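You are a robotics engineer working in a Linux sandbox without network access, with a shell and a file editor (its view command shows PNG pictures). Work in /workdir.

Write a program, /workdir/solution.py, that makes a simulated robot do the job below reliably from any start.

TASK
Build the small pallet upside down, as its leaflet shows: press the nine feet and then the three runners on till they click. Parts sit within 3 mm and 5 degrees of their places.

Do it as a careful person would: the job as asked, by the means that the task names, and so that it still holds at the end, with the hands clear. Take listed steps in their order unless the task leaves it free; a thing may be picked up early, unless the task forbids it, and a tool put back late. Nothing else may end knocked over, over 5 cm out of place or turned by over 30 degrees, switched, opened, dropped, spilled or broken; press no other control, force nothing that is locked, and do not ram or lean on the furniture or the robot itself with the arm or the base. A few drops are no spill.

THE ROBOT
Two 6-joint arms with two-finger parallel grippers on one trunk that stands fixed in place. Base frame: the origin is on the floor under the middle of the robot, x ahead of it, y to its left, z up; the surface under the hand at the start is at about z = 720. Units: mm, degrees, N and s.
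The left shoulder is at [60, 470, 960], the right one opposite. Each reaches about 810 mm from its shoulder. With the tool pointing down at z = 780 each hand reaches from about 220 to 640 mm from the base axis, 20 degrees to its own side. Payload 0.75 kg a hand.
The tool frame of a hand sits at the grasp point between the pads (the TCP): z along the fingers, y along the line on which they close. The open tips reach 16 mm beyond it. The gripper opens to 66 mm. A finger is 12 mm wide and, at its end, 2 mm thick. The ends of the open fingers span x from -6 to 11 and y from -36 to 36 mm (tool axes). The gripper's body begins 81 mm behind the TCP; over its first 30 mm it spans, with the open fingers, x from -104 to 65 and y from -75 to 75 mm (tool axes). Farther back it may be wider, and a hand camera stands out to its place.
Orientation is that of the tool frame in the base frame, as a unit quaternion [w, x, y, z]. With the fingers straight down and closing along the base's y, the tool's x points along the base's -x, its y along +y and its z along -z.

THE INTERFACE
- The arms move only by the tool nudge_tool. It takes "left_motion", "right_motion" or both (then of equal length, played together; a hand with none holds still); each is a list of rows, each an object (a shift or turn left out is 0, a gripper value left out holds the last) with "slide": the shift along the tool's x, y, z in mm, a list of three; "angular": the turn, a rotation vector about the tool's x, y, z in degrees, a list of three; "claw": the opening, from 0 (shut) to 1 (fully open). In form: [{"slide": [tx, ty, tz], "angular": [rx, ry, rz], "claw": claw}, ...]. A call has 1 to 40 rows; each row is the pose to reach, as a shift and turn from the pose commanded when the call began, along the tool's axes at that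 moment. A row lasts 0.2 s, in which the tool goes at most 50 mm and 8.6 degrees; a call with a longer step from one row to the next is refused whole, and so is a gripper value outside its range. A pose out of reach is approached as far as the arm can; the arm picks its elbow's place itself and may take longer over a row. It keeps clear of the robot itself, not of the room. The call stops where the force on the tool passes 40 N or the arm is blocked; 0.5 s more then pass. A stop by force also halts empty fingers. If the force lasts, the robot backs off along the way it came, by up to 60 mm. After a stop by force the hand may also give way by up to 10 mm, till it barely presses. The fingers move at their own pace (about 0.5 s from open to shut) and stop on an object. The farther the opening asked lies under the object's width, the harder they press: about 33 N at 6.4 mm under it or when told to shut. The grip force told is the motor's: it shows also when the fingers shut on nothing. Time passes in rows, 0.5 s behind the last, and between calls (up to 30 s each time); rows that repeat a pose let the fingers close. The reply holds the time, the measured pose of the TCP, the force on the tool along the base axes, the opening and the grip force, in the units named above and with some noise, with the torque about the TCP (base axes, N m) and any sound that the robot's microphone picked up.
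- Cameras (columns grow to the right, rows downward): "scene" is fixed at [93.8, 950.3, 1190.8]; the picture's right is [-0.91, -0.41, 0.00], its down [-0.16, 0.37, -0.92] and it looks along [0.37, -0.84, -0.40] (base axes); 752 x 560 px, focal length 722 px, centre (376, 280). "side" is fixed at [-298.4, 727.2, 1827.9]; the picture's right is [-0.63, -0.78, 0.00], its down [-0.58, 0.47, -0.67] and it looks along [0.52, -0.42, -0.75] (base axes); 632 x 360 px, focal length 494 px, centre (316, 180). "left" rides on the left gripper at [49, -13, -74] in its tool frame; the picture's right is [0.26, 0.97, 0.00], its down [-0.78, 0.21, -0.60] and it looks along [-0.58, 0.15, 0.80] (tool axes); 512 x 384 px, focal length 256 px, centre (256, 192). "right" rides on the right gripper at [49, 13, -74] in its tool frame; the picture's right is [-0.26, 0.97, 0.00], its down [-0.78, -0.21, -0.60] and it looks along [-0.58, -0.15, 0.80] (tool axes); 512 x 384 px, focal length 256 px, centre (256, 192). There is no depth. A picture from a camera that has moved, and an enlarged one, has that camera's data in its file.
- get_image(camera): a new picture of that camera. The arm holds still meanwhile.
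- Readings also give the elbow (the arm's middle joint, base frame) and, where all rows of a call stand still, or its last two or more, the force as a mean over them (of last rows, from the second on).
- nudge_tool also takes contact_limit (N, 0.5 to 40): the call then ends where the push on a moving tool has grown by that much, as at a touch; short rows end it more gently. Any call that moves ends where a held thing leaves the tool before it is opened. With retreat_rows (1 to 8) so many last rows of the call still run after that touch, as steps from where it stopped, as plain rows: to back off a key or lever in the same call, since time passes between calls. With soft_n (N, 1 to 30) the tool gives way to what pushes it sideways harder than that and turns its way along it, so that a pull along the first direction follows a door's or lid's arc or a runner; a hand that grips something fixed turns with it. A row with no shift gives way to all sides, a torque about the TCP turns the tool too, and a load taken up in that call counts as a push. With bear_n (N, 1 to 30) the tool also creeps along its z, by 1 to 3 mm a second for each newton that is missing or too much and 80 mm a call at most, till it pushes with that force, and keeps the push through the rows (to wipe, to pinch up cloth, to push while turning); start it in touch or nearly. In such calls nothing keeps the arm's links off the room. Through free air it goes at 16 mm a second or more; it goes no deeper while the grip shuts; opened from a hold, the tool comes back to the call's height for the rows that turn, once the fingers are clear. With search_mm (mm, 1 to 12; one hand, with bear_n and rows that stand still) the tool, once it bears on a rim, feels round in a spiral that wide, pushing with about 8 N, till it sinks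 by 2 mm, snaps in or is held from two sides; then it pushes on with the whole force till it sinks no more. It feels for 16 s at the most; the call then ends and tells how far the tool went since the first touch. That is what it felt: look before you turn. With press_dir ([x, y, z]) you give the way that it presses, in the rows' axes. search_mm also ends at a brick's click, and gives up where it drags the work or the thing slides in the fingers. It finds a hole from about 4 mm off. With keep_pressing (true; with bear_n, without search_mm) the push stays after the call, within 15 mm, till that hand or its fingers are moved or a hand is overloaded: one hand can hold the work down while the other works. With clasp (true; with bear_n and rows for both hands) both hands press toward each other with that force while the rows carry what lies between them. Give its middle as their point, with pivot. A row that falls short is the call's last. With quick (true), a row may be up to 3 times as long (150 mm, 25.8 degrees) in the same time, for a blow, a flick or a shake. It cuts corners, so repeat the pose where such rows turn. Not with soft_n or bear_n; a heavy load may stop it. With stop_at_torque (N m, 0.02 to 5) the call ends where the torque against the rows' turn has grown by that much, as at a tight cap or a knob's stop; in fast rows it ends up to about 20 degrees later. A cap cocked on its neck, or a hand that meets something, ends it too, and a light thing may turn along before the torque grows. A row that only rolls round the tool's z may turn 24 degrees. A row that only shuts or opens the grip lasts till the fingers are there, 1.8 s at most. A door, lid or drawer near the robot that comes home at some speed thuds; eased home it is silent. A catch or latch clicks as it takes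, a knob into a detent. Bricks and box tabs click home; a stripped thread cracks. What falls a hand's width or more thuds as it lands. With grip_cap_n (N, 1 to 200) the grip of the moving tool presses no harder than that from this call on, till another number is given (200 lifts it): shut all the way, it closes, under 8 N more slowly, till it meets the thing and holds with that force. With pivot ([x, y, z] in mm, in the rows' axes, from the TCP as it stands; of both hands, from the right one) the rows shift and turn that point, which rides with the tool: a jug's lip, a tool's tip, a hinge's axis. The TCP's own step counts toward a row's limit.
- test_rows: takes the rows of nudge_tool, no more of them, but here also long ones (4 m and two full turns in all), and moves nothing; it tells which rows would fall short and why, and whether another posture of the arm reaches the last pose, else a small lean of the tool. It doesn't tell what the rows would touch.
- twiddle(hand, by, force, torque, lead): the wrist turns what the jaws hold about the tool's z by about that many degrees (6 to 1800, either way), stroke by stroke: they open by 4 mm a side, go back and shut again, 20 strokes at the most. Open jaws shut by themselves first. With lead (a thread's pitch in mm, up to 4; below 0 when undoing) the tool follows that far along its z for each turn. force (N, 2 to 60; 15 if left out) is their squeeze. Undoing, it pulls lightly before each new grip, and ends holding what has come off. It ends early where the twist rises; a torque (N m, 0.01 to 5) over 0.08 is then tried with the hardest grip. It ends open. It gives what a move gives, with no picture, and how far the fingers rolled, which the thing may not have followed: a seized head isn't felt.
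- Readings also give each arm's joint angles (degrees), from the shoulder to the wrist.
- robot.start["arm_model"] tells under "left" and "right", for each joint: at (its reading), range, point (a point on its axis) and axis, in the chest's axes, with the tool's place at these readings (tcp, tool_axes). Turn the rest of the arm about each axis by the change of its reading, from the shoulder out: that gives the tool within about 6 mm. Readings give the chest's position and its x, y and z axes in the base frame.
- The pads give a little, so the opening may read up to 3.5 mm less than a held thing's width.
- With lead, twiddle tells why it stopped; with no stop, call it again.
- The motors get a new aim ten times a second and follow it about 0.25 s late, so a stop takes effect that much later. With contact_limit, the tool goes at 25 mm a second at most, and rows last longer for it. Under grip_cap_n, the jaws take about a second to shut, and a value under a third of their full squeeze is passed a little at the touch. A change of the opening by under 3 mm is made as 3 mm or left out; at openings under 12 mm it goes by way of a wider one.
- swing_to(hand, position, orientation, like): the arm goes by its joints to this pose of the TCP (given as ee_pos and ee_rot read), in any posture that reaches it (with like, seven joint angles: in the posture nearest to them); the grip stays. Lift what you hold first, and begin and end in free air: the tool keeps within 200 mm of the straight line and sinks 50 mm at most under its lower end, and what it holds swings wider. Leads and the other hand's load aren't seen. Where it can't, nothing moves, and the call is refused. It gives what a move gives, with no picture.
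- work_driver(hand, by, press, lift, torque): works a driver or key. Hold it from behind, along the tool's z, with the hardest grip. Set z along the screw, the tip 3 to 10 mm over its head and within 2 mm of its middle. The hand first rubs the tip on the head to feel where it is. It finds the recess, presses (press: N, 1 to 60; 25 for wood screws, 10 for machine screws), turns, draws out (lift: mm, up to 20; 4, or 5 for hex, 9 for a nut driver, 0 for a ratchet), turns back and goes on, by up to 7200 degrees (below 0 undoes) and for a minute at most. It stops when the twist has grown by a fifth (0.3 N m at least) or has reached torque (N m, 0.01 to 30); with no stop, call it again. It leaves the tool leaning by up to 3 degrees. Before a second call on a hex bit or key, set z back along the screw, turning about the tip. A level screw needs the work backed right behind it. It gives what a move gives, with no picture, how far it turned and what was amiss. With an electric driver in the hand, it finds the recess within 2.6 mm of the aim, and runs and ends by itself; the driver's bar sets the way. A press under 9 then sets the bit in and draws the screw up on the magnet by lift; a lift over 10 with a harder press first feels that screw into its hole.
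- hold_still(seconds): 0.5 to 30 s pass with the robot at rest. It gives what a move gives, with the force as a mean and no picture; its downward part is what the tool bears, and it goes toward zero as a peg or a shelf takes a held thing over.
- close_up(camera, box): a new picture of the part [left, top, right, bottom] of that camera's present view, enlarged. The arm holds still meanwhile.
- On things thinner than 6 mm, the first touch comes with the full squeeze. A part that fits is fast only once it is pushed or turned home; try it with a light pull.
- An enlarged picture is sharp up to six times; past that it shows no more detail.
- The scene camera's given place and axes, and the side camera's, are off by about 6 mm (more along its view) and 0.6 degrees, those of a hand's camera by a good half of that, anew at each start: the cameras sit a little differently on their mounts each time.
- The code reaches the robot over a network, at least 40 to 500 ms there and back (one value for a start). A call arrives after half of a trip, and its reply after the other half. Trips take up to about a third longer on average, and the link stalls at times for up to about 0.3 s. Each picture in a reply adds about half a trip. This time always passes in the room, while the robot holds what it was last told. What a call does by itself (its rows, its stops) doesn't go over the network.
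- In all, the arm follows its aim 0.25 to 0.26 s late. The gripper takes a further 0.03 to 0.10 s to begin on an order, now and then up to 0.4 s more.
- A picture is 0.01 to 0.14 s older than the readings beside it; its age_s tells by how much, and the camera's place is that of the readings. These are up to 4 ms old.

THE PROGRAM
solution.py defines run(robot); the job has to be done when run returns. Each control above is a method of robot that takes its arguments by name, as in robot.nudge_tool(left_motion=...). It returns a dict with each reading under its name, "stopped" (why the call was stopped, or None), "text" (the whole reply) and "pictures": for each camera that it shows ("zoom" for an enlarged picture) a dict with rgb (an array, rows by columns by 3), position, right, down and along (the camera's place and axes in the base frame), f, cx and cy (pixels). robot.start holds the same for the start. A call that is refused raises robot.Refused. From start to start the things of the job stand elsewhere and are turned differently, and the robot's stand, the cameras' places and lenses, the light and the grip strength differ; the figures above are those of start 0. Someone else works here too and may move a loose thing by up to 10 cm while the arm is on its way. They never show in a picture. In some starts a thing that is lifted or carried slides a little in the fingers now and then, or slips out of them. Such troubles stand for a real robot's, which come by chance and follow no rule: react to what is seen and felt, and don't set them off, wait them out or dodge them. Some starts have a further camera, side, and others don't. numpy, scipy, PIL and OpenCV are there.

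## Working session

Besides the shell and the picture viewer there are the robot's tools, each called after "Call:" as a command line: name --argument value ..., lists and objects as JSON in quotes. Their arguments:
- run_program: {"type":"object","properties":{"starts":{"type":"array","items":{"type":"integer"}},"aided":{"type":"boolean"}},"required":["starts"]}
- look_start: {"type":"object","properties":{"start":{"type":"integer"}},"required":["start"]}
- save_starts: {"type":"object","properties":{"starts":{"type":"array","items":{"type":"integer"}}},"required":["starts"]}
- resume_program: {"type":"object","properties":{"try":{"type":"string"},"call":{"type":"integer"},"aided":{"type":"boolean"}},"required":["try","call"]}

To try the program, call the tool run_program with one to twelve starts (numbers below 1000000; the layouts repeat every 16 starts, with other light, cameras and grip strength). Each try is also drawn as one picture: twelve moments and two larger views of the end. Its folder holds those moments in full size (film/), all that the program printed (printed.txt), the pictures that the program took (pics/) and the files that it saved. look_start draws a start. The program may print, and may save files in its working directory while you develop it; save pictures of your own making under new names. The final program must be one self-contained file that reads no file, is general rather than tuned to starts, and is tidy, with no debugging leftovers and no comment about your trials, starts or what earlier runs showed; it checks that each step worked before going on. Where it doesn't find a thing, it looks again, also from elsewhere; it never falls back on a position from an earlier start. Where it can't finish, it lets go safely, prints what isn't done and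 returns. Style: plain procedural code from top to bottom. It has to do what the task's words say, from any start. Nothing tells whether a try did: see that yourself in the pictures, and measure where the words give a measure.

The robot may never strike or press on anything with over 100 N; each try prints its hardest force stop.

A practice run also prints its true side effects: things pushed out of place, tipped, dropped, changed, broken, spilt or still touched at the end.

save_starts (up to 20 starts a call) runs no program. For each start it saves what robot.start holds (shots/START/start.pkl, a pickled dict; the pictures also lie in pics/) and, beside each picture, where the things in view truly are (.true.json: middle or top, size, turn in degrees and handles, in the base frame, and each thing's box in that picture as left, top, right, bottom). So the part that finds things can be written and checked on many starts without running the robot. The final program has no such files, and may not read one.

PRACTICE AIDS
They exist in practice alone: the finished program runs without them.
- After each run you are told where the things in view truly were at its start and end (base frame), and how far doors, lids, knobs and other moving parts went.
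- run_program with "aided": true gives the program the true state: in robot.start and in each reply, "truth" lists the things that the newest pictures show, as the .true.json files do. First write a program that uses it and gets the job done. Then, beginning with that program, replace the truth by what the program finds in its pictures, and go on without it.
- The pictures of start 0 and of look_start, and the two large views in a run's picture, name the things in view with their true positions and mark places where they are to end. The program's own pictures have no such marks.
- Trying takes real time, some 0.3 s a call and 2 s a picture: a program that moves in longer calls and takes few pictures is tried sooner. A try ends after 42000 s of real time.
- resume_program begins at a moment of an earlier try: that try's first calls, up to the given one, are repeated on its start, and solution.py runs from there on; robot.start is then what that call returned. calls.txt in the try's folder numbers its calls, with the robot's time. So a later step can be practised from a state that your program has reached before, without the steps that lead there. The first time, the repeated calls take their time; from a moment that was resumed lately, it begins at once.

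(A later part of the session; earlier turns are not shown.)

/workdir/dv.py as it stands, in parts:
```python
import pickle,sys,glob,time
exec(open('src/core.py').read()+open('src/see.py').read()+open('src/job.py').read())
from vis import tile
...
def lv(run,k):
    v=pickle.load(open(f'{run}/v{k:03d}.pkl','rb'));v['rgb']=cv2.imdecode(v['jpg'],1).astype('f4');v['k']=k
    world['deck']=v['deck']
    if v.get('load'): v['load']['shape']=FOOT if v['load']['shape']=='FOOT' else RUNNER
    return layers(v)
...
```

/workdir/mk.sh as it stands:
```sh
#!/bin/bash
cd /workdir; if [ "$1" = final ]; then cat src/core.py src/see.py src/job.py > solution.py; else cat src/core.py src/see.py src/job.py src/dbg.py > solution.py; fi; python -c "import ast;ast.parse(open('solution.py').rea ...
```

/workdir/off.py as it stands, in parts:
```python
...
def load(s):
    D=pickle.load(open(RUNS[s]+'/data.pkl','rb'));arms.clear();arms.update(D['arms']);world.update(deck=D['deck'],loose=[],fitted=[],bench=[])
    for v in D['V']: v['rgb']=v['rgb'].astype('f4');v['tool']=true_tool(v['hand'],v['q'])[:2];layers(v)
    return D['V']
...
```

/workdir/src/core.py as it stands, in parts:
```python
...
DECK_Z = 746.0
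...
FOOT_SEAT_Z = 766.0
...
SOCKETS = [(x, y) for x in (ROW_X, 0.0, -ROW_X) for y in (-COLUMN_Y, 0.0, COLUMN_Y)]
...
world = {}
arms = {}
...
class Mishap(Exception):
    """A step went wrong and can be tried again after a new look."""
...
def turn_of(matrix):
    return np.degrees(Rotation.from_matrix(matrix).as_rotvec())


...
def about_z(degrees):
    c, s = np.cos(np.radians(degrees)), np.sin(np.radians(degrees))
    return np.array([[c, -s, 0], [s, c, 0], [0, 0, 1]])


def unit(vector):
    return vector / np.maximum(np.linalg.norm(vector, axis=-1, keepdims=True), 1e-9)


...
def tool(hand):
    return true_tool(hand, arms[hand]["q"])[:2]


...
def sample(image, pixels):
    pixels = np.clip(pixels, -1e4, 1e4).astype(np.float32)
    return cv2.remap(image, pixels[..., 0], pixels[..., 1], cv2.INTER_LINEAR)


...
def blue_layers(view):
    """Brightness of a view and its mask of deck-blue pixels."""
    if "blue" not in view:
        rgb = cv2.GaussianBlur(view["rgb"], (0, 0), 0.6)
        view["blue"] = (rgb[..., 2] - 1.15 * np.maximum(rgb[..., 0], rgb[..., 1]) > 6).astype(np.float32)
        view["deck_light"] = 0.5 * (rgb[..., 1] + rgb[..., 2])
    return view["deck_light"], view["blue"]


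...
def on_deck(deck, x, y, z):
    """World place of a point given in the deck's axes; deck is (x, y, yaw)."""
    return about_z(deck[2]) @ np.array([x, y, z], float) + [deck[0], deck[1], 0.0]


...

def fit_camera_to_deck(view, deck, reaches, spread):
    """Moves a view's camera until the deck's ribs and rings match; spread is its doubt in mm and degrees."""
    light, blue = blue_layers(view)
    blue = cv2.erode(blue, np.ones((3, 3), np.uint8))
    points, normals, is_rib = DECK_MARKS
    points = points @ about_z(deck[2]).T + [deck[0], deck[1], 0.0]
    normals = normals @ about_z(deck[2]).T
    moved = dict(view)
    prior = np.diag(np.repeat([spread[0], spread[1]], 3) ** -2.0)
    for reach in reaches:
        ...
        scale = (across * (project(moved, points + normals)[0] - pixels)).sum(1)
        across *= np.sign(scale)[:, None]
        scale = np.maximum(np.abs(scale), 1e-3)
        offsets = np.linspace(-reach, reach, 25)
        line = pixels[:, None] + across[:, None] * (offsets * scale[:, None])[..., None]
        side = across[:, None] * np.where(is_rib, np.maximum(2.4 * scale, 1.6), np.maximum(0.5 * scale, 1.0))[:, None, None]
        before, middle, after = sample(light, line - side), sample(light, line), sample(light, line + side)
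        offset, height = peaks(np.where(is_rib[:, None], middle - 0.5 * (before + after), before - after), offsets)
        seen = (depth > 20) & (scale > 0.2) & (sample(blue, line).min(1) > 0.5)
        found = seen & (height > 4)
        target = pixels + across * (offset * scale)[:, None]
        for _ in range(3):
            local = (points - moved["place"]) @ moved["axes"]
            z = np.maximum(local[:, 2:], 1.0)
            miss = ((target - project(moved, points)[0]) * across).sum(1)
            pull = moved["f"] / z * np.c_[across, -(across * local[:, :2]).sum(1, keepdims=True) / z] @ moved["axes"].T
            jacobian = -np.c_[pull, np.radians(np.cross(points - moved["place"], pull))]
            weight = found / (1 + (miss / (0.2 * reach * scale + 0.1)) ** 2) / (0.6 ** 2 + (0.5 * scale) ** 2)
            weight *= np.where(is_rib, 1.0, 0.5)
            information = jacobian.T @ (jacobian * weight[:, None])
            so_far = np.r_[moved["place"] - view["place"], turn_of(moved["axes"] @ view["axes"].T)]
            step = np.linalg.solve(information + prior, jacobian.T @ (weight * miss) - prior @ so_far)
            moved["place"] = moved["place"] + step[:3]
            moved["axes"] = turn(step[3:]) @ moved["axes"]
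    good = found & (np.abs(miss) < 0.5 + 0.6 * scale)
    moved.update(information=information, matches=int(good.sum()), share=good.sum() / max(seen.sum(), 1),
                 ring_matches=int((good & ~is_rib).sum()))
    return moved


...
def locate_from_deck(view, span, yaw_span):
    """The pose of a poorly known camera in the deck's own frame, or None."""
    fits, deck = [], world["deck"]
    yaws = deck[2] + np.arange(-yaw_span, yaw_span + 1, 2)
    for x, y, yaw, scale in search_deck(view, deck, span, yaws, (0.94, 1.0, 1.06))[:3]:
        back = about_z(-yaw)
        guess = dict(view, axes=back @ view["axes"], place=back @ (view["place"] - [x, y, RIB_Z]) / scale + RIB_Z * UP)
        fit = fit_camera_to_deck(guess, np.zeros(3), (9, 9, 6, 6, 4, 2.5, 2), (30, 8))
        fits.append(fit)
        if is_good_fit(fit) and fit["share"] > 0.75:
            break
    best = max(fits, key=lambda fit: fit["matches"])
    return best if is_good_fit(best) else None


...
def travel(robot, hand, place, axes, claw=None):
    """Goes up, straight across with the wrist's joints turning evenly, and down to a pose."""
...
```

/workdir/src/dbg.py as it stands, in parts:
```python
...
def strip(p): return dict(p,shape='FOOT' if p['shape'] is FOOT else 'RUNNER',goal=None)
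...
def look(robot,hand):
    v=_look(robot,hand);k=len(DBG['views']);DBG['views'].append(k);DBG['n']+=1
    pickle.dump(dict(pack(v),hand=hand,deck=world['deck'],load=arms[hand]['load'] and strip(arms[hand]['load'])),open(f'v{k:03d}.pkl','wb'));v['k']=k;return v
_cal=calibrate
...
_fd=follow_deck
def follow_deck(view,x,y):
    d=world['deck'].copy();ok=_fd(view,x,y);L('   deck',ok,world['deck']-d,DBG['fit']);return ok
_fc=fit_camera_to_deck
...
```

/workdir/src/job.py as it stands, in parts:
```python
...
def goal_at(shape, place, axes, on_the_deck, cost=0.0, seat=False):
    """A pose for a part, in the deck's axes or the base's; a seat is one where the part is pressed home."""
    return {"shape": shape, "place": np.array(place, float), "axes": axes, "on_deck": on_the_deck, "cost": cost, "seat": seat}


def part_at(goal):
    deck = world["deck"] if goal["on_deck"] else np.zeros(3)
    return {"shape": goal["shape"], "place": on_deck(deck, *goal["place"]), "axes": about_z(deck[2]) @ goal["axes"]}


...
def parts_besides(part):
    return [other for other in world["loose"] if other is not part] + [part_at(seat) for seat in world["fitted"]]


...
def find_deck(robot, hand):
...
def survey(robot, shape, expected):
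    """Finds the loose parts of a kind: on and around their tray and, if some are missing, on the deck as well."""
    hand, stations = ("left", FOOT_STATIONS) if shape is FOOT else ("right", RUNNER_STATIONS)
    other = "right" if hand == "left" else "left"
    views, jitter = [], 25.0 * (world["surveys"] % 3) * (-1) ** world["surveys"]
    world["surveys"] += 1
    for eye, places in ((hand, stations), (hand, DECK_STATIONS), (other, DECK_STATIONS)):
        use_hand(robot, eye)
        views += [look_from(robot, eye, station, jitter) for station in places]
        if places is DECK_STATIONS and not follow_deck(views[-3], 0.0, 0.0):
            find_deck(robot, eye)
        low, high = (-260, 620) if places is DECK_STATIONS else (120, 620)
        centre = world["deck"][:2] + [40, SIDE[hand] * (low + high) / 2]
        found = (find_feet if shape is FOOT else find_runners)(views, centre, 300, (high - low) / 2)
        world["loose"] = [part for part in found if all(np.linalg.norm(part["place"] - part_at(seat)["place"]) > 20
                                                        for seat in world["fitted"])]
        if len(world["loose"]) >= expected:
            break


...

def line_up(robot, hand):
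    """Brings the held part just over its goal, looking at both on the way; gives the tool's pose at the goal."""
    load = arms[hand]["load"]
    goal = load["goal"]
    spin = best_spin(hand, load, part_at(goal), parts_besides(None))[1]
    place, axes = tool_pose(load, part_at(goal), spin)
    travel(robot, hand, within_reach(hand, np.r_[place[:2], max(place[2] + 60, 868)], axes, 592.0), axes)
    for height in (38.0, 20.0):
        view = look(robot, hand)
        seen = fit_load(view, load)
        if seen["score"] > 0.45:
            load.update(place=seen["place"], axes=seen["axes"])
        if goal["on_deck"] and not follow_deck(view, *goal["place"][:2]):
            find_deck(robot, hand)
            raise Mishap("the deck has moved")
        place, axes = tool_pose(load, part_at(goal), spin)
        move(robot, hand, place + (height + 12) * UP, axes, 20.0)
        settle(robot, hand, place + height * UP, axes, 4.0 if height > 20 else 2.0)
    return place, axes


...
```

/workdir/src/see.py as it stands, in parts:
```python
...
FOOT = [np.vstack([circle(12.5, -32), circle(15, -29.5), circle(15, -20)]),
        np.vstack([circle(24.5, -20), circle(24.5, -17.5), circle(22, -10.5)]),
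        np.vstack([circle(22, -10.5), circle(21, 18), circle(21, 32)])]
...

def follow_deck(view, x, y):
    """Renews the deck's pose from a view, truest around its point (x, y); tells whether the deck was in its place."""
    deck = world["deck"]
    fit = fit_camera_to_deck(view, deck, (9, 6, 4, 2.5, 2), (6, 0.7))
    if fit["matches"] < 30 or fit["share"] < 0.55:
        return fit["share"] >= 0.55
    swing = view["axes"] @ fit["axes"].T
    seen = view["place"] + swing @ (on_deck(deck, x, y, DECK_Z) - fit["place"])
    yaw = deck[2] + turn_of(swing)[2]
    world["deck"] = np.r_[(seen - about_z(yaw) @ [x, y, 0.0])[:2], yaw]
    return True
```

View /workdir/v/a.png

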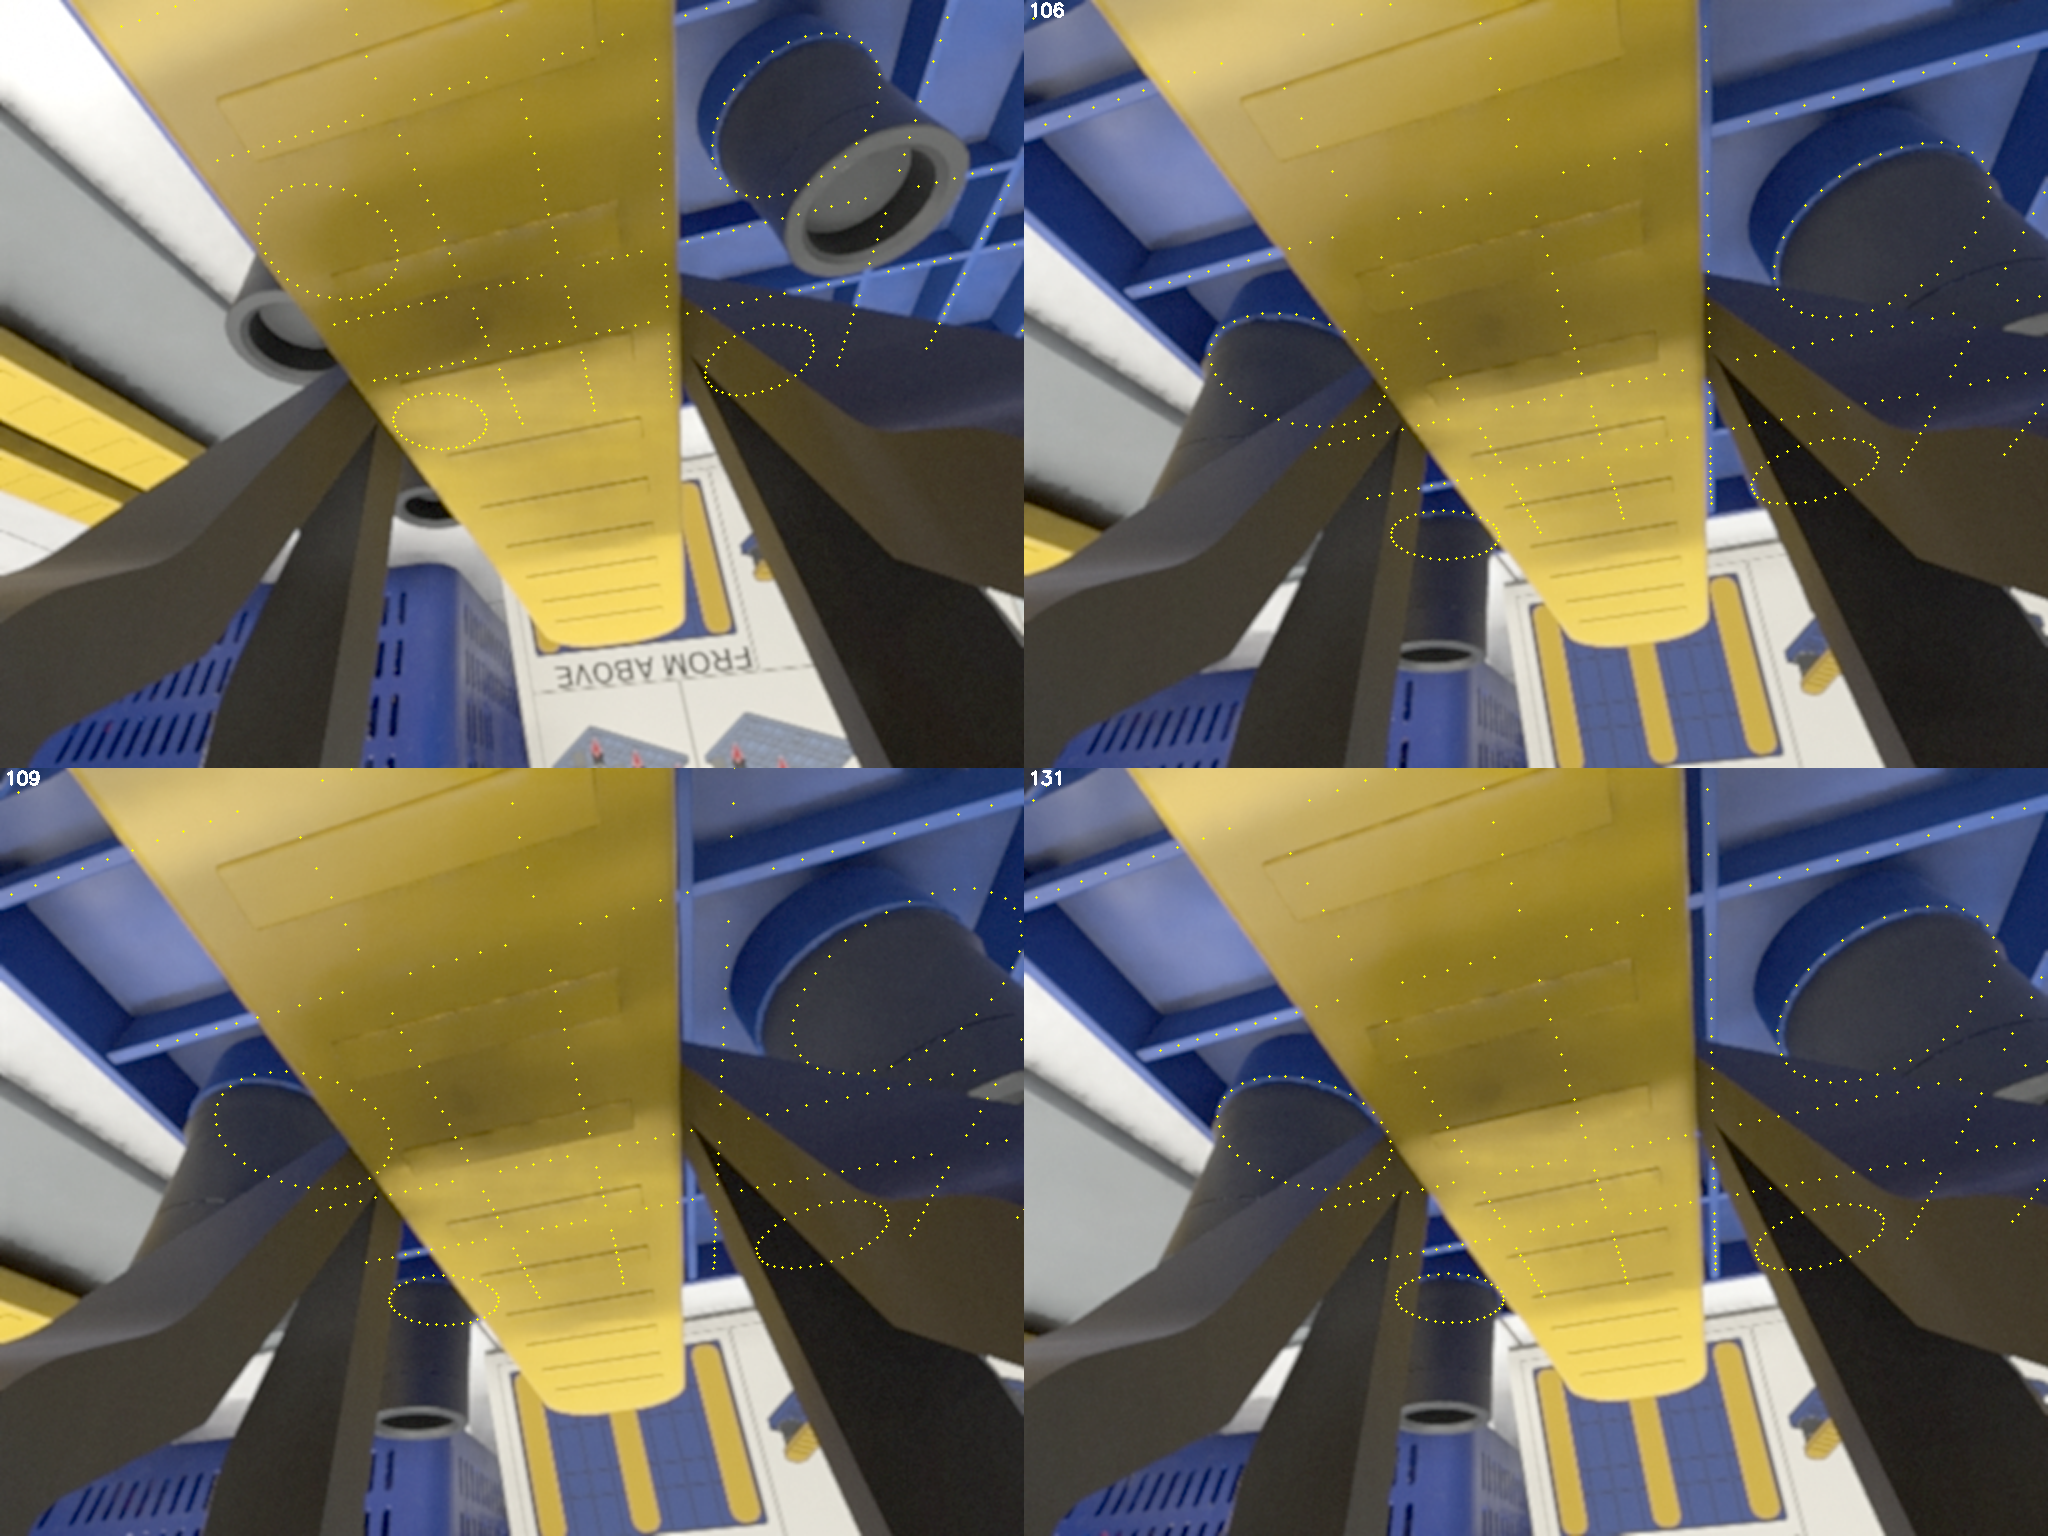

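```bash
cd /workdir && python - <<'EOF'
import re
c=open('src/core.py').read()
c=c.replace('''        view["blue"] = (rgb[..., 2] - 1.15 * np.maximum(rgb[..., 0], rgb[..., 1]) > 6).astype(np.float32)
''','''        view["blue"] = view["free"] * (rgb[..., 2] - 1.15 * np.maximum(rgb[..., 0], rgb[..., 1]) > 6)
''')
c=c.replace('''def fit_camera_to_deck(view, deck, reaches, spread):
    """Moves a view's camera until the deck's ribs and rings match; spread is its doubt in mm and degrees."""''','''def hidden_by(feet, eye, points):
    """Which of the points lie behind one of these feet as seen from eye."""
    hidden = np.zeros(len(points), bool)
    rays = unit(points - eye)
    for foot in feet:
        for height in (0, 10, 20, 28):
            toward = foot["place"] + height * foot["axes"][:, 2] - eye
            hidden |= (np.linalg.norm(np.cross(rays, toward), axis=1) < 22) & (rays @ toward < np.linalg.norm(points - eye, axis=1))
    return hidden


def fit_camera_to_deck(view, deck, reaches, spread, feet):
    """Moves a view's camera until the deck's ribs and rings match; spread is its doubt in mm and degrees."""''')
c=c.replace('''(sample(blue, line).min(1) > 0.5)
''','''(sample(blue, line).min(1) > 0.5) & ~hidden_by(feet, moved["place"], points)
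''')
c=c.replace('''share=good.sum() / max(seen.sum(), 1),
                 ring_matches''','''seen=int(seen.sum()),
                 share=good.sum() / max(seen.sum(), 1), ring_matches''')
c=c.replace('''        fit = fit_camera_to_deck(guess, np.zeros(3), (9, 9, 6, 6, 4, 2.5, 2), (30, 8))''','''        fit = fit_camera_to_deck(guess, np.zeros(3), (9, 9, 6, 6, 4, 2.5, 2), (30, 8),
                                 [seat for seat in world["fitted"] if seat["shape"] is FOOT])''')
open('src/core.py','w').write(c)
s=open('src/see.py').read()
i=s.index('def follow_deck')
s=s[:i]+'''def follow_deck(view, x, y, parts):
    """Renews the deck's pose from a view, truest around its point (x, y); tells whether the deck seems in its place."""
    deck, feet = world["deck"], [part for part in parts if part["shape"] is FOOT]
    near = fit_camera_to_deck(view, deck, (4, 2.5, 2), (2, 0.4), feet)
    wide = fit_camera_to_deck(view, deck, (9, 9, 6, 4, 2.5, 2), (6, 0.7), feet)
    fit = wide if wide["matches"] > 1.2 * near["matches"] + 10 else near
    if fit["matches"] < 30 or fit["share"] < 0.55:
        return fit["share"] >= 0.45 or fit["seen"] in range(10, 40)
    swing = view["axes"] @ fit["axes"].T
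    seen = view["place"] + swing @ (on_deck(deck, x, y, DECK_Z) - fit["place"])
    yaw = deck[2] + turn_of(swing)[2]
    world["deck"] = np.r_[(seen - about_z(yaw) @ [x, y, 0.0])[:2], yaw]
    return True
'''
open('src/see.py','w').write(s)
EOF
cat > t11.py <<'EOF'
from dv import *
import re
run='runs/012_start2'
n=0;seats=[goal_at(FOOT, [x, y, FOOT_SEAT_Z], np.eye(3), True, seat=True) for x, y in SOCKETS]
for l in open(run+'/log.txt'):
    m=re.search(r'SEAT (\d+)',l)
    if m: n=int(m[1])
    m=re.match(r'   load (\d+)',l)
    if m:
        k=int(m[1]);v=lv(run,k);p,R=v['tool'];ld=v['load']
        feet=[part_at(s) for s in seats[:n]]
        if ld['shape'] is FOOT: feet.append(dict(place=p+R@ld['place'],axes=R@ld['axes']))
        out=[]
        for sh in ([0,0,0],[5,-4,0],[20,30,3],[-42,10,-5]):
            d=v['deck']+sh
            a=fit_camera_to_deck(v,d,(4,2.5,2),(2,.4),feet);b=fit_camera_to_deck(v,d,(9,9,6,4,2.5,2),(6,.7),feet)
            out.append(f"{a['matches']}/{a['seen']} {b['matches']}/{b['seen']}"+(f" {(a['place']-v['place']).round(1)}" if not any(sh) else ''))
        print(k,n,' | '.join(out))
EOF
python t11.py
```

```text
26 0 189/189 189/189 [-0.2  0.4 -0.1] | 188/188 189/189 | 15/162 35/166 | 33/134 31/131
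27 0 122/123 122/123 [ 0.1 -0.1  0.3] | 19/120 122/123 | 9/102 17/109 | 25/93 26/82
30 0 111/112 111/112 [ 0.4  0.4 -0.1] | 53/120 110/111 | 10/100 28/98 | 21/58 29/69
31 0 58/61 58/61 [ 0.3 -0.  -0.3] | 6/62 57/59 | 4/49 16/44 | 12/30 13/23
35 1 80/82 80/82 [ 0.1 -0.1 -0.2] | 80/83 80/82 | 11/88 22/85 | 10/31 14/24
36 1 68/75 68/75 [ 0.  -0.  -0.1] | 34/78 68/75 | 12/74 26/76 | 15/46 12/37
40 2 84/85 84/85 [-0.1 -0.5 -0. ] | 53/81 84/85 | 7/76 21/84 | 10/54 17/48
41 2 59/64 59/64 [ 0.1 -0.3 -0.6] | 34/59 60/63 | 4/58 19/61 | 14/39 19/42
53 3 73/74 72/73 [ 0.1  0.2 -0.1] | 29/67 72/73 | 8/58 7/47 | 11/40 14/43
54 3 59/65 60/65 [-0.2 -0.3  0.2] | 62/68 60/65 | 5/56 14/53 | 15/45 14/45
66 4 161/172 161/172 [0.1 0.4 0.1] | 94/174 161/171 | 23/180 36/187 | 23/158 94/157
67 4 120/130 121/131 [-0.  -0.1 -0.1] | 28/129 124/134 | 22/135 26/118 | 20/111 83/116
71 5 90/97 91/98 [-0.8 -0.1  0.4] | 45/84 90/95 | 10/82 18/86 | 4/79 22/85
72 5 58/61 59/61 [ 0.3 -0.4 -0.2] | 13/62 60/62 | 4/63 14/59 | 8/60 20/50
84 6 136/147 137/147 [0.5 1.4 0.4] | 57/122 136/145 | 22/126 33/119 | 24/119 62/121
85 6 100/111 100/111 [-0.2 -0.3  0.8] | 13/92 97/107 | 17/102 19/78 | 21/106 49/119
89 7 150/165 150/164 [0.7 1.9 0.3] | 77/157 149/163 | 27/156 59/149 | 26/151 87/151
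90 7 105/121 105/120 [-0.2 -0.1  0.2] | 30/116 119/133 | 12/114 47/139 | 22/129 63/116
94 8 115/131 115/131 [ 0.1 -0.4  0.5] | 97/115 104/118 | 16/131 17/124 | 39/156 29/148
95 8 66/76 67/77 [ 0.  -0.6  0.4] | 31/54 62/72 | 11/100 17/83 | 17/89 25/89
98 8 67/82 69/85 [-0.5 -0.   0.9] | 73/90 75/90 | 13/59 16/38 | 16/74 21/73
99 8 78/98 77/98 [ 0.1 -0.4  0.4] | 9/77 86/105 | 12/78 29/102 | 18/64 21/66
105 9 36/44 35/43 [0.4 0.2 0.2] | 13/40 35/44 | 3/39 7/27 | 5/34 9/33
106 9 39/46 35/41 [-0.6 -0.3  0.2] | 4/32 40/44 | 7/27 5/26 | 6/47 18/45
108 9 43/53 42/52 [-0.3  0.6 -0.2] | 18/41 40/50 | 9/54 11/49 | 8/42 17/38
109 9 40/44 39/43 [-0.4 -0.6  0.1] | 3/30 38/40 | 6/23 7/27 | 7/46 12/51
111 9 45/52 45/52 [-0.4  0.7  0.1] | 21/46 43/50 | 4/53 9/59 | 7/45 12/39
112 9 34/39 41/47 [-0.2 -0.3 -0.1] | 4/28 26/38 | 5/22 8/26 | 9/47 11/49
114 9 42/49 42/49 [-0.2  0.4 -0.2] | 18/40 38/46 | 8/53 15/49 | 5/44 11/38
115 9 41/47 41/47 [-0.2 -0.2 -0. ] | 6/30 39/42 | 5/22 7/22 | 4/44 10/41
117 9 54/61 54/61 [-0.5  0.2 -0.2] | 3/57 51/59 | 9/57 10/50 | 7/48 20/47
118 9 53/60 53/60 [-0.4 -0.1  0. ] | 8/35 52/56 | 9/28 6/27 | 10/46 15/56
121 9 70/72 71/72 [ 0.  -0.2 -0.2] | 73/74 72/73 | 13/71 18/66 | 12/67 43/67
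122 9 54/55 54/55 [-0.   0.  -0.1] | 28/51 54/55 | 9/55 12/58 | 13/56 38/56
130 10 45/54 45/54 [-0.1  0.6  0.4] | 14/41 43/53 | 4/50 8/38 | 5/40 14/43
131 10 54/60 52/58 [-0.4  0.1  0.2] | 6/36 52/56 | 7/28 10/27 | 9/48 19/58
134 10 127/130 126/130 [ 0.2 -0.1 -0.1] | 48/124 127/130 | 15/107 33/115 | 26/124 37/131
135 10 112/113 112/113 [ 0.4  0.1 -0.2] | 45/106 112/113 | 16/102 30/105 | 25/128 31/122
139 11 67/71 69/71 [-0.4 -0.4 -0.2] | 5/65 70/71 | 13/72 35/82 | 13/52 40/56
140 11 55/63 55/63 [-0.1  0.2 -0.3] | 5/63 54/63 | 16/67 30/79 | 7/58 40/57
```

```bash
cd /workdir && python - <<'EOF'
s=open('src/see.py').read()
s=s.replace('''    if fit["matches"] < 30 or fit["share"] < 0.55:
        return fit["share"] >= 0.45 or fit["seen"] in range(10, 40)
''','''    if fit["matches"] < 25 or fit["share"] < 0.68:
        return fit["share"] >= 0.55
''')
open('src/see.py','w').write(s)
c=open('src/core.py').read()
c=c.replace('''seen=int(seen.sum()),
                 share=good.sum() / max(seen.sum(), 1), ring_matches''','''share=good.sum() / max(seen.sum(), 1),
                 ring_matches''')
open('src/core.py','w').write(c)
j=open('src/job.py').read()
j=j.replace("not follow_deck(views[-3], 0.0, 0.0)","not follow_deck(views[-3], 0.0, 0.0, [part_at(seat) for seat in world[\"fitted\"]])")
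j=j.replace('''        if goal["on_deck"] and not follow_deck(view, *goal["place"][:2]):
            find_deck(robot, hand)
            raise Mishap("the deck has moved")
''','''        if goal["on_deck"] and not follow_deck(view, *goal["place"][:2], parts_besides(None) + [held_part(hand)]):
            before = world["deck"]
            find_deck(robot, hand)
            if np.abs(world["deck"] - before).max() > 3:
                raise Mishap("the deck has moved")
            travel(robot, hand, *view["tool"])
''')
j=j.replace('''def line_up(robot, hand):''','''def held_part(hand):
    load, (place, axes) = arms[hand]["load"], tool(hand)
    return {"shape": load["shape"], "place": place + axes @ load["place"], "axes": axes @ load["axes"]}


def line_up(robot, hand):''')
open('src/job.py','w').write(j)
d=open('src/dbg.py').read()
d=d.replace("def follow_deck(view,x,y):","def follow_deck(view,x,y,parts):").replace("_fd(view,x,y)","_fd(view,x,y,parts)")
d=d.replace("hand=hand,deck=world['deck'],","hand=hand,deck=world['deck'],nfit=len(world['fitted']),loose=[strip(p) for p in world['loose']],")
open('src/dbg.py','w').write(d)
EOF
./mk.sh; cat mk.sh; df -h . | tail -1; du -sh runs
```

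```text
#!/bin/bash
cd /workdir; if [ "$1" = final ]; then cat src/core.py src/see.py src/job.py > solution.py; else cat src/core.py src/see.py src/job.py src/dbg.py > solution.py; fi; python -c "import ast;ast.parse(open('solution.py').read())"
/dev/vda        252G  2.2G   80G   3% /
687M	runs
```

Call:
run_program --starts '[10,12,11,5]' --aided true

```text
start 10: the program ran to its end; ended at 785 s after 578 calls; force stops 1, the hardest at 40 N; side effects: none; picture: runs/013_start10/film.png
truly, at the start (base frame, mm): pallet deck middle [514.0, -26.0, 733.0], turned -91.0 degrees; pallet foot middle [442.0, 396.0, 756.0], turned -90.0 degrees; pallet foot middle [442.0, 320.0, 756.0], turned -90.0 degrees; pallet foot middle [442.0, 244.0, 756.0], turned -90.0 degrees; pallet foot middle [530.0, 396.0, 756.0], turned -90.0 degrees; pallet foot middle [530.0, 320.0, 756.0], turned -90.0 degrees; pallet foot middle [530.0, 244.0, 756.0], turned -90.0 degrees; pallet foot middle [618.0, 396.0, 756.0], turned -90.0 degrees; pallet foot middle [618.0, 320.0, 756.0], turned -90.0 degrees; pallet foot middle [727.0, 358.0, 743.0], turned 142.0 degrees; pallet runner middle [556.0, -318.0, 737.0], turned -101.0 degrees; pallet runner middle [541.0, -394.0, 737.0], turned -101.0 degrees; pallet runner middle [526.0, -471.0, 737.0], turned -101.0 degrees; foot tray middle [530.0, 320.0, 725.0], turned -90.0 degrees; barcode reader middle [440.0, 640.0, 742.0], turned -30.0 degrees; runner tray middle [541.0, -394.0, 724.0], turned -101.0 degrees
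truly, at the end (base frame, mm): pallet deck middle [515.0, -24.0, 733.0], turned -91.0 degrees; pallet foot middle [635.0, 142.0, 766.0], turned -169.0 degrees; pallet foot middle [633.0, -26.0, 766.0], turned -125.0 degrees; pallet foot middle [631.0, -194.0, 766.0], turned -110.0 degrees; pallet foot middle [517.0, 144.0, 766.0], turned -111.0 degrees; pallet foot middle [515.0, -24.0, 766.0], turned -169.0 degrees; pallet foot middle [513.0, -192.0, 766.0], turned -109.0 degrees; pallet foot middle [397.0, -23.0, 766.0], turned -131.0 degrees; pallet foot middle [395.0, -191.0, 766.0], turned -141.0 degrees; pallet foot middle [399.0, 145.0, 766.0], turned -134.0 degrees; pallet runner middle [517.0, 144.0, 799.0], turned -91.0 degrees; pallet runner middle [515.0, -24.0, 799.0], turned -91.0 degrees; pallet runner middle [513.0, -192.0, 799.0], turned -91.0 degrees; foot tray middle [530.0, 320.0, 725.0], turned -90.0 degrees; runner tray middle [541.0, -394.0, 724.0], turned -101.0 degrees; barcode reader middle [440.0, 640.0, 742.0], turned -30.0 degrees
truly, parts that move: barcode reader clear key slides from 0 (shut) to 2 (open) mm: -0 at the start, -0 to -0 on the way, -0 at the end; left full carton flap turns from 0 (shut) to 190 (open) degrees: 243 at the start, 243 to 243 on the way, 243 at the end
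trying again: a part slipped from the right hand
The pallet is built.

start 12: the program ran to its end; ended at 780 s after 635 calls; force stops 1, the hardest at 40 N; side effects: none; picture: runs/013_start12/film.png
truly, at the start (base frame, mm): pallet deck middle [492.0, -32.0, 733.0], turned -90.0 degrees; pallet foot middle [392.0, 396.0, 756.0], turned -90.0 degrees; pallet foot middle [392.0, 320.0, 756.0], turned -90.0 degrees; pallet foot middle [392.0, 244.0, 756.0], turned -90.0 degrees; pallet foot middle [480.0, 396.0, 756.0], turned -90.0 degrees; pallet foot middle [480.0, 320.0, 756.0], turned -90.0 degrees; pallet foot middle [480.0, 244.0, 756.0], turned -90.0 degrees; pallet foot middle [568.0, 396.0, 756.0], turned -90.0 degrees; pallet foot middle [565.0, 334.0, 747.0], turned 131.0 degrees; pallet foot middle [698.0, 191.0, 743.0], turned 120.0 degrees; pallet runner middle [458.0, -303.0, 737.0], turned -90.0 degrees; pallet runner middle [458.0, -381.0, 737.0], turned -90.0 degrees; pallet runner middle [458.0, -459.0, 737.0], turned -90.0 degrees; foot tray middle [480.0, 320.0, 725.0], turned -90.0 degrees; runner tray middle [458.0, -381.0, 724.0], turned -90.0 degrees
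truly, at the end (base frame, mm): pallet deck middle [518.0, -26.0, 733.0], turned -90.0 degrees; pallet foot middle [636.0, 142.0, 766.0], turned 160.0 degrees; pallet foot middle [636.0, -26.0, 766.0], turned -129.0 degrees; pallet foot middle [635.0, -194.0, 766.0], turned -108.0 degrees; pallet foot middle [518.0, 142.0, 766.0], turned -120.0 degrees; pallet foot middle [518.0, -26.0, 766.0], turned 170.0 degrees; pallet foot middle [517.0, -194.0, 766.0], turned -109.0 degrees; pallet foot middle [399.0, -194.0, 766.0], turned -139.0 degrees; pallet foot middle [400.0, -26.0, 766.0], turned 165.0 degrees; pallet foot middle [400.0, 142.0, 766.0], turned 28.0 degrees; pallet runner middle [518.0, 142.0, 799.0], turned 90.0 degrees; pallet runner middle [518.0, -26.0, 799.0], turned -90.0 degrees; pallet runner middle [517.0, -194.0, 799.0], turned -90.0 degrees; runner tray middle [458.0, -381.0, 724.0], turned -90.0 degrees; foot tray middle [480.0, 320.0, 725.0], turned -90.0 degrees; left full carton flap middle [584.0, -705.0, 1122.0], turned to 243.0 degrees (shut 0.0, open 190.0)
truly, parts that move: left full carton flap turns from 0 (shut) to 190 (open) degrees: 243 at the start, 243 to 243 on the way, 243 at the end; barcode reader clear key slides from 0 (shut) to 2 (open) mm: -0 at the start, -0 to -0 on the way, -0 at the end
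trying again: a part doesn't go down into its place
trying again: the deck has moved
trying again: a part doesn't go down into its place
trying again: a part doesn't go down into its place
The pallet is built.

start 11: the program ran to its end; ended at 949 s after 601 calls; force stops 0; side effects: none; picture: runs/013_start11/film.png
truly, at the start (base frame, mm): pallet deck middle [466.0, -23.0, 733.0], turned -89.0 degrees; pallet foot middle [382.0, 402.0, 756.0], turned -90.0 degrees; pallet foot middle [383.0, 326.0, 756.0], turned -90.0 degrees; pallet foot middle [383.0, 250.0, 756.0], turned -90.0 degrees; pallet foot middle [470.0, 402.0, 756.0], turned -90.0 degrees; pallet foot middle [471.0, 326.0, 756.0], turned -90.0 degrees; pallet foot middle [471.0, 250.0, 756.0], turned -90.0 degrees; pallet foot middle [577.0, 410.0, 747.0], turned -171.0 degrees; pallet foot middle [559.0, 327.0, 756.0], turned -90.0 degrees; pallet foot middle [643.0, 307.0, 743.0], turned 134.0 degrees; pallet runner middle [507.0, -295.0, 737.0], turned -82.0 degrees; pallet runner middle [518.0, -373.0, 737.0], turned -82.0 degrees; pallet runner middle [528.0, -450.0, 737.0], turned -82.0 degrees; foot tray middle [471.0, 326.0, 725.0], turned -90.0 degrees; runner tray middle [518.0, -373.0, 724.0], turned -82.0 degrees
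truly, at the end (base frame, mm): pallet deck middle [470.0, -22.0, 733.0], turned -89.0 degrees; pallet foot middle [584.0, 148.0, 766.0], turned -50.0 degrees; pallet foot middle [588.0, -20.0, 766.0], turned -99.0 degrees; pallet foot middle [591.0, -188.0, 766.0], turned -118.0 degrees; pallet foot middle [466.0, 146.0, 766.0], turned -119.0 degrees; pallet foot middle [470.0, -22.0, 766.0], turned -77.0 degrees; pallet foot middle [473.0, -190.0, 766.0], turned -108.0 degrees; pallet foot middle [352.0, -25.0, 766.0], turned 10.0 degrees; pallet foot middle [355.0, -193.0, 766.0], turned -130.0 degrees; pallet foot middle [348.0, 143.0, 766.0], turned 13.0 degrees; pallet runner middle [466.0, 146.0, 799.0], turned -89.0 degrees; pallet runner middle [470.0, -22.0, 799.0], turned -89.0 degrees; pallet runner middle [473.0, -190.0, 799.0], turned -89.0 degrees; foot tray middle [471.0, 324.0, 725.0], turned -90.0 degrees; runner tray middle [518.0, -373.0, 724.0], turned -82.0 degrees; barcode reader middle [390.0, 640.0, 742.0], turned -30.0 degrees
truly, parts that move: barcode reader clear key slides from 0 (shut) to 2 (open) mm: -0 at the start, -0 to -0 on the way, -0 at the end; barcode reader power key slides from 0 (shut) to 2 (open) mm: -0 at the start, -0 to -0 on the way, -0 at the end
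trying again: a part slipped from the right hand
trying again: a part doesn't go down into its place
The pallet is built.

start 5: the program ran to its end; ended at 595 s after 426 calls; force stops 0; side effects: none; picture: runs/013_start5/film.png
truly, at the start (base frame, mm): pallet deck middle [445.0, 80.0, 733.0], turned -90.0 degrees; pallet foot middle [331.0, 511.0, 756.0], turned -91.0 degrees; pallet foot middle [330.0, 435.0, 756.0], turned -91.0 degrees; pallet foot middle [328.0, 359.0, 756.0], turned -91.0 degrees; pallet foot middle [419.0, 509.0, 756.0], turned -91.0 degrees; pallet foot middle [418.0, 433.0, 756.0], turned -91.0 degrees; pallet foot middle [416.0, 357.0, 756.0], turned -91.0 degrees; pallet foot middle [516.0, 476.0, 747.0], turned -101.0 degrees; pallet foot middle [506.0, 431.0, 756.0], turned -91.0 degrees; pallet foot middle [600.0, 364.0, 743.0], turned -63.0 degrees; pallet runner middle [425.0, -202.0, 737.0], turned -91.0 degrees; pallet runner middle [423.0, -280.0, 737.0], turned -91.0 degrees; pallet runner middle [421.0, -358.0, 737.0], turned -91.0 degrees; foot tray middle [418.0, 433.0, 725.0], turned -91.0 degrees; runner tray middle [423.0, -280.0, 724.0], turned -91.0 degrees; pallet leaflet middle [740.0, 114.0, 853.0], turned -89.0 degrees
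truly, at the end (base frame, mm): pallet deck middle [445.0, 80.0, 733.0], turned -90.0 degrees; pallet foot middle [563.0, 80.0, 766.0], turned 130.0 degrees; pallet foot middle [562.0, -88.0, 766.0], turned 141.0 degrees; pallet foot middle [324.0, 358.0, 747.0], turned -78.0 degrees; pallet foot middle [445.0, 80.0, 766.0], turned -139.0 degrees; pallet foot middle [444.0, -88.0, 766.0], turned 120.0 degrees; pallet foot middle [563.0, 248.0, 766.0], turned -60.0 degrees; pallet foot middle [515.0, 473.0, 747.0], turned -100.0 degrees; pallet foot middle [445.0, 248.0, 766.0], turned 170.0 degrees; pallet foot middle [600.0, 364.0, 743.0], turned -63.0 degrees; pallet runner middle [425.0, -202.0, 737.0], turned -91.0 degrees; pallet runner middle [423.0, -280.0, 737.0], turned -91.0 degrees; pallet runner middle [421.0, -358.0, 737.0], turned -91.0 degrees; runner tray middle [423.0, -280.0, 724.0], turned -91.0 degrees; left full carton flap middle [534.0, -605.0, 1122.0], turned to 243.0 degrees (shut 0.0, open 190.0); barcode reader clear key middle [316.0, 738.0, 763.0], slid to -0.0 (shut 0.0, open 2.0)
truly, parts that move: left full carton flap turns from 0 (shut) to 190 (open) degrees: 243 at the start, 243 to 243 on the way, 243 at the end; barcode reader clear key slides from 0 (shut) to 2 (open) mm: -0 at the start, -0 to -0 on the way, -0 at the end; barcode reader power key slides from 0 (shut) to 2 (open) mm: -0 at the start, -0 to -0 on the way, -0 at the end
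trying again: a part has moved
trying again: the grip missed a part
trying again: a part is not where it was
trying again: the grip missed a part
trying again: a part is not where it was
trying again: a part is not where it was
Not finished (the deck can't be found): 3 feet and 3 runners are not pressed on.
```

```bash
cd /workdir && grep -n -B14 -A6 MISHAP runs/013_start12/log.txt | cut -c1-220 | head -120
```

```text
162-t=387.9 call~273 SEAT 6 right [437.8  36.7 762. ] -> [-118.4 -168.   766. ] seat=True cost 16 tilt 15 cpu 0.2
163-   inspect 70 [ 0.8  0.7 -0.9] 0.78 TRUE-est [-0.5 -0.6  0.9] tilt 0 yaw -8.4 deckerr [ 0.  -0.  -0.1]
164-   refit [71] [-0.1  0.2  0.6] 0.76
165-   refit [70, 71] [-0.   0.1  0.3] 0.83
166-   settle 1 [ 0.9 -0.8 -0.8 -0.  -0.   0.1] q [54. 61. 46. -3. 58.  4.] reach 577
167-   took 44.7 [ 5.3  0.  12.3]
168-   load 72 [-1.5 -0.1 -1.3] [-0.5  3.3  0.1] 0.70
169-   deck True [ 0.6 -0.1 -0.1] (60, 33, 0.97)
170-   settle 1 [-0.4  1.1  0.1  0.1 -0.1  0.4] q [ 42.  19. 119.  -3.  24.   1.] reach 357
171-   load 73 [ 0.5 -0.2 -0.4] [-0.1 -0.5  0.1] 0.76
172-   deck True [0.2 0.1 0. ] (24, 12, 0.96)
173-   settle 1 [ 0.2  0.5  0.   0.  -0.  -0.1] q [ 42.  22. 118.  -3.  22.   2.] reach 358
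174-   lined TRUE-est [ 1.5 -0.5 -1. ] tilt 3 yaw -18.4 deckerr [-0.7 -0.   0. ]
175-   press steps 2 h 12.5 before [ 4.6  4.2 12.6  1.1 -1.1 -0.1] after [ 5.   4.5 12.8  1.4 -1.1  0.2]
176:!!! MISHAP a part doesn't go down into its place call~ 293 view 73 t 415.2
177-   load 74 [ 0.2  0.2 -0. ] [ 0.4 -1.4 -0.1] 0.73
178-   deck True [-0.9 -0.1  0.1] (85, 19, 0.97)
179-   settle 1 [ 0.9  0.2 -0.5  0.2  0.1 -0.1] q [ 45.  21. 115. -20.  32.  48.] reach 373
180-   load 75 [-0.4 -0.  -0.1] [-0.1  3.5  0.1] 0.73
181-   deck True [0.4 0.1 0.1] (48, 12, 0.96)
182-   settle 1 [-0.7 -0.2  0.9  0.2 -0.1  0.1] q [ 47.  22. 118. -29.  26.  58.] reach 361
--
265-   lined TRUE-est [-0.4 -0.2 -0.7] tilt 1 yaw -61.4 deckerr [-0.6  0.4 -0.1]
266-      >> 426 ['heard: snap']
267-   press steps 3 h 0.9 before [-0.3 -0.8  2.8  0.1 -0.   0.1] after [-0.4  0.1  1.1 -0.1  0.1  0.1]
268-   let go at [-0.5  0.1  1.1] TRUE-est [-0.9 -0.5  0. ] tilt 0 yaw -60.4 deckerr [-0.6  0.4 -0.1]
269-   refit [102] [-0.1 -0.   0.5] 0.72
270-survey views 103 105 expected 3 ['[ 463. -376.  750.] t0 0.94', '[ 463. -455.  750.] t0 0.93', '[ 463. -297.  750.] t0 0.93']
271-t=613.2 call~435 SEAT 9 right [ 463.  -297.2  750.4] -> [-34.5  72.  768. ] seat=False cost 111 tilt 32 cpu 0.3
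272-   inspect 105 [-0.6 -0.3  0.3] 0.90 TRUE-est [ 2.1 -0.4 -0.7] tilt 0 yaw 0.6 deckerr [-0.6  0.4 -0.1]
273-   refit [106] [ 1.4 -0.8 -0.4] 0.84
274-   refit [105, 106] [ 0.6 -0.4 -0.4] 0.93
275-   settle 3 [-0.4 -1.7  0.8 -0.3  0.   0.1] q [  19.   58.   63.    7.   90. -165.] reach 544
276-   took 47.5 [-11.3  -0.    5.3]
277-   load 107 [0.1 0.7 0.3] [-0.3  8.7 -0.3] 0.36
278-   deck False [0. 0. 0.] (21, 6, 0.41)
279:!!! MISHAP the deck has moved call~ 451 view 108 t 645.8
280-   load 109 [0.4 0.2 0.9] [-0.1  8.8 -0.7] 0.30
281-   deck True [-0.6 -0.1 -0. ] (39, 10, 0.8)
282-   settle 1 [-0.1 -0.5 -1.2 -0.2  0.  -0.1] q [ 59.  62.  41. -30.  57.  60.] reach 584
283-   load 110 [0.6 0.3 1. ] [-0.1  9.8  0.1] 0.39
284-   deck True [ 0.2  0.4 -0.2] (49, 11, 1.0)
285-   settle 1 [-0.1 -0.3 -0.7 -0.1  0.  -0.2] q [ 59.  64.  41. -31.  56.  61.] reach 585
--
306-t=691.8 call~489 SEAT 10 right [ 462.9 -376.3  750.5] -> [  0.   0. 812.] seat=True cost 69 tilt 36 cpu 0.3
307-   inspect 116 [-0.5  0.3  0.3] 0.90 TRUE-est [ 2.8  0.1 -0.8] tilt 0 yaw 0.6 deckerr [0.2 0.1 0.2]
308-   refit [117] [ 1.3  0.2 -0.3] 0.85
309-   refit [116, 117] [ 0.2  0.  -0.1] 0.93
310-   settle 1 [ 0.2  1.  -1.2  0.2 -0.2  0.4] q [  19.   30.  132. -150.   20.  164.] reach 299
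311-   took 47.3 [-1.5 -0.  -4.1]
312-   load 118 [ 0.2 -0.5  0.4] [-0.  -0.6  0.2] 0.70
313-   deck True [0.1 0.7 0.1] (49, 13, 1.0)
314-   settle 1 [-0.9  1.2 -1.2  0.1  0.5  0.3] q [ 53.  53.  53. -35.  56.  67.] reach 565
315-   load 119 [-0.  -0.1  0.1] [-0.2 -0.   0.1] 0.68
316-   deck True [ 0.  -0.2 -0. ] (53, 12, 0.96)
317-   settle 1 [ 0.5  0.6 -0.1  0.1  0.   0.1] q [ 53.  55.  53. -37.  54.  68.] reach 564
318-   lined TRUE-est [1.6 0.1 0.1] tilt 1 yaw 0.6 deckerr [ 0.1 -0.3  0.2]
319-   press steps 2 h 9.1 before [ 0.9  0.9  9.4  0.2 -0.5 -0.1] after [ 0.6  0.8  9.   0.1 -0.6 -0.1]
320:!!! MISHAP a part doesn't go down into its place call~ 509 view 119 t 718.0
321-   load 120 [-0.1 -0.   0. ] [-0.2  0.   0.1] 0.74
322-   deck True [ 0.5 -0.1  0.1] (38, 13, 1.0)
323-   settle 1 [ 0.7  0.   0.4 -0.1  0.  -0.2] q [ 53.  54.  52. -36.  57.  67.] reach 566
324-   load 121 [-0.  -0.   0.1] [-0.2  0.   0.1] 0.69
325-   deck True [-0.3  0.4 -0. ] (48, 11, 1.0)
326-   settle 1 [-0.7  1.1 -0.3  0.1 -0.2  0.2] q [ 53.  55.  53. -37.  54.  69.] reach 565
--
332-t=735.6 call~528 SEAT 11 right [ 463.4 -454.8  750.3] -> [   0. -168.  812.] seat=True cost 18 tilt 12 cpu 0.0
333-   inspect 123 [0.2 0.7 0.3] 0.91 TRUE-est [ 2.5  0.2 -0.6] tilt 0 yaw 0.6 deckerr [-0.2 -0.5  0.1]
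334-   refit [124] [ 0.4 -0.   0.1] 0.87
335-   refit [123, 124] [-0.3 -0.   0.3] 0.94
336-   settle 1 [-0.1  1.1 -0.6  0.1 -0.1  0.1] q [  3.  29. 119.  -3.  21.   2.] reach 357
337-   took 47.5 [-0.5 -0.  -3.9]
338-   load 125 [ 0.1 -0.1  1. ] [-0.3 -0.6  0.1] 0.82
339-   deck True [-0.3 -0.4 -0.1] (48, 4, 0.96)
340-   settle 1 [ 0.8  0.3  1.5 -0.1 -0.1  0.1] q [ 34.  37.  76. -10.  58.  37.] reach 510
341-   load 126 [-0.1 -0.1  0.2] [-0.2 -0.1  0. ] 0.83
342-   deck True [ 0.  -0.3 -0. ] (37, 0, 1.0)
343-   settle 1 [ 0.1 -0.3 -0.4 -0.1 -0.1 -0.1] q [ 34.  39.  77. -10.  55.  38.] reach 508
344-   lined TRUE-est [1.5 0.5 0.4] tilt 1 yaw 0.6 deckerr [0.1 0.1 0.1]
345-   press steps 2 h 7.1 before [ 0.5  0.5  7.4 -0.  -0.3  0. ] after [ 0.4  0.3  7.   0.1 -0.2  0. ]
346:!!! MISHAP a part doesn't go down into its place call~ 547 view 126 t 758.8
347-   load 127 [-0.2  0.  -0.2] [-0.2 -0.4  0. ] 0.83
348-   deck True [-0.2 -0.1 -0.1] (53, 5, 0.96)
349-   settle 1 [-0.5  0.1  1.1  0.  -0.1 -0.1] q [ 34.  37.  76. -10.  58.  37.] reach 512
350-   load 128 [-0.2 -0.1  0.2] [-0.  -0.1  0. ] 0.83
351-   deck True [-0.4  0.   0. ] (34, 0, 1.0)
352-   settle 1 [ 0.2  1.1  0.4  0.1 -0.2 -0.1] q [ 34.  39.  77. -10.  56.  38.] reach 509
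```

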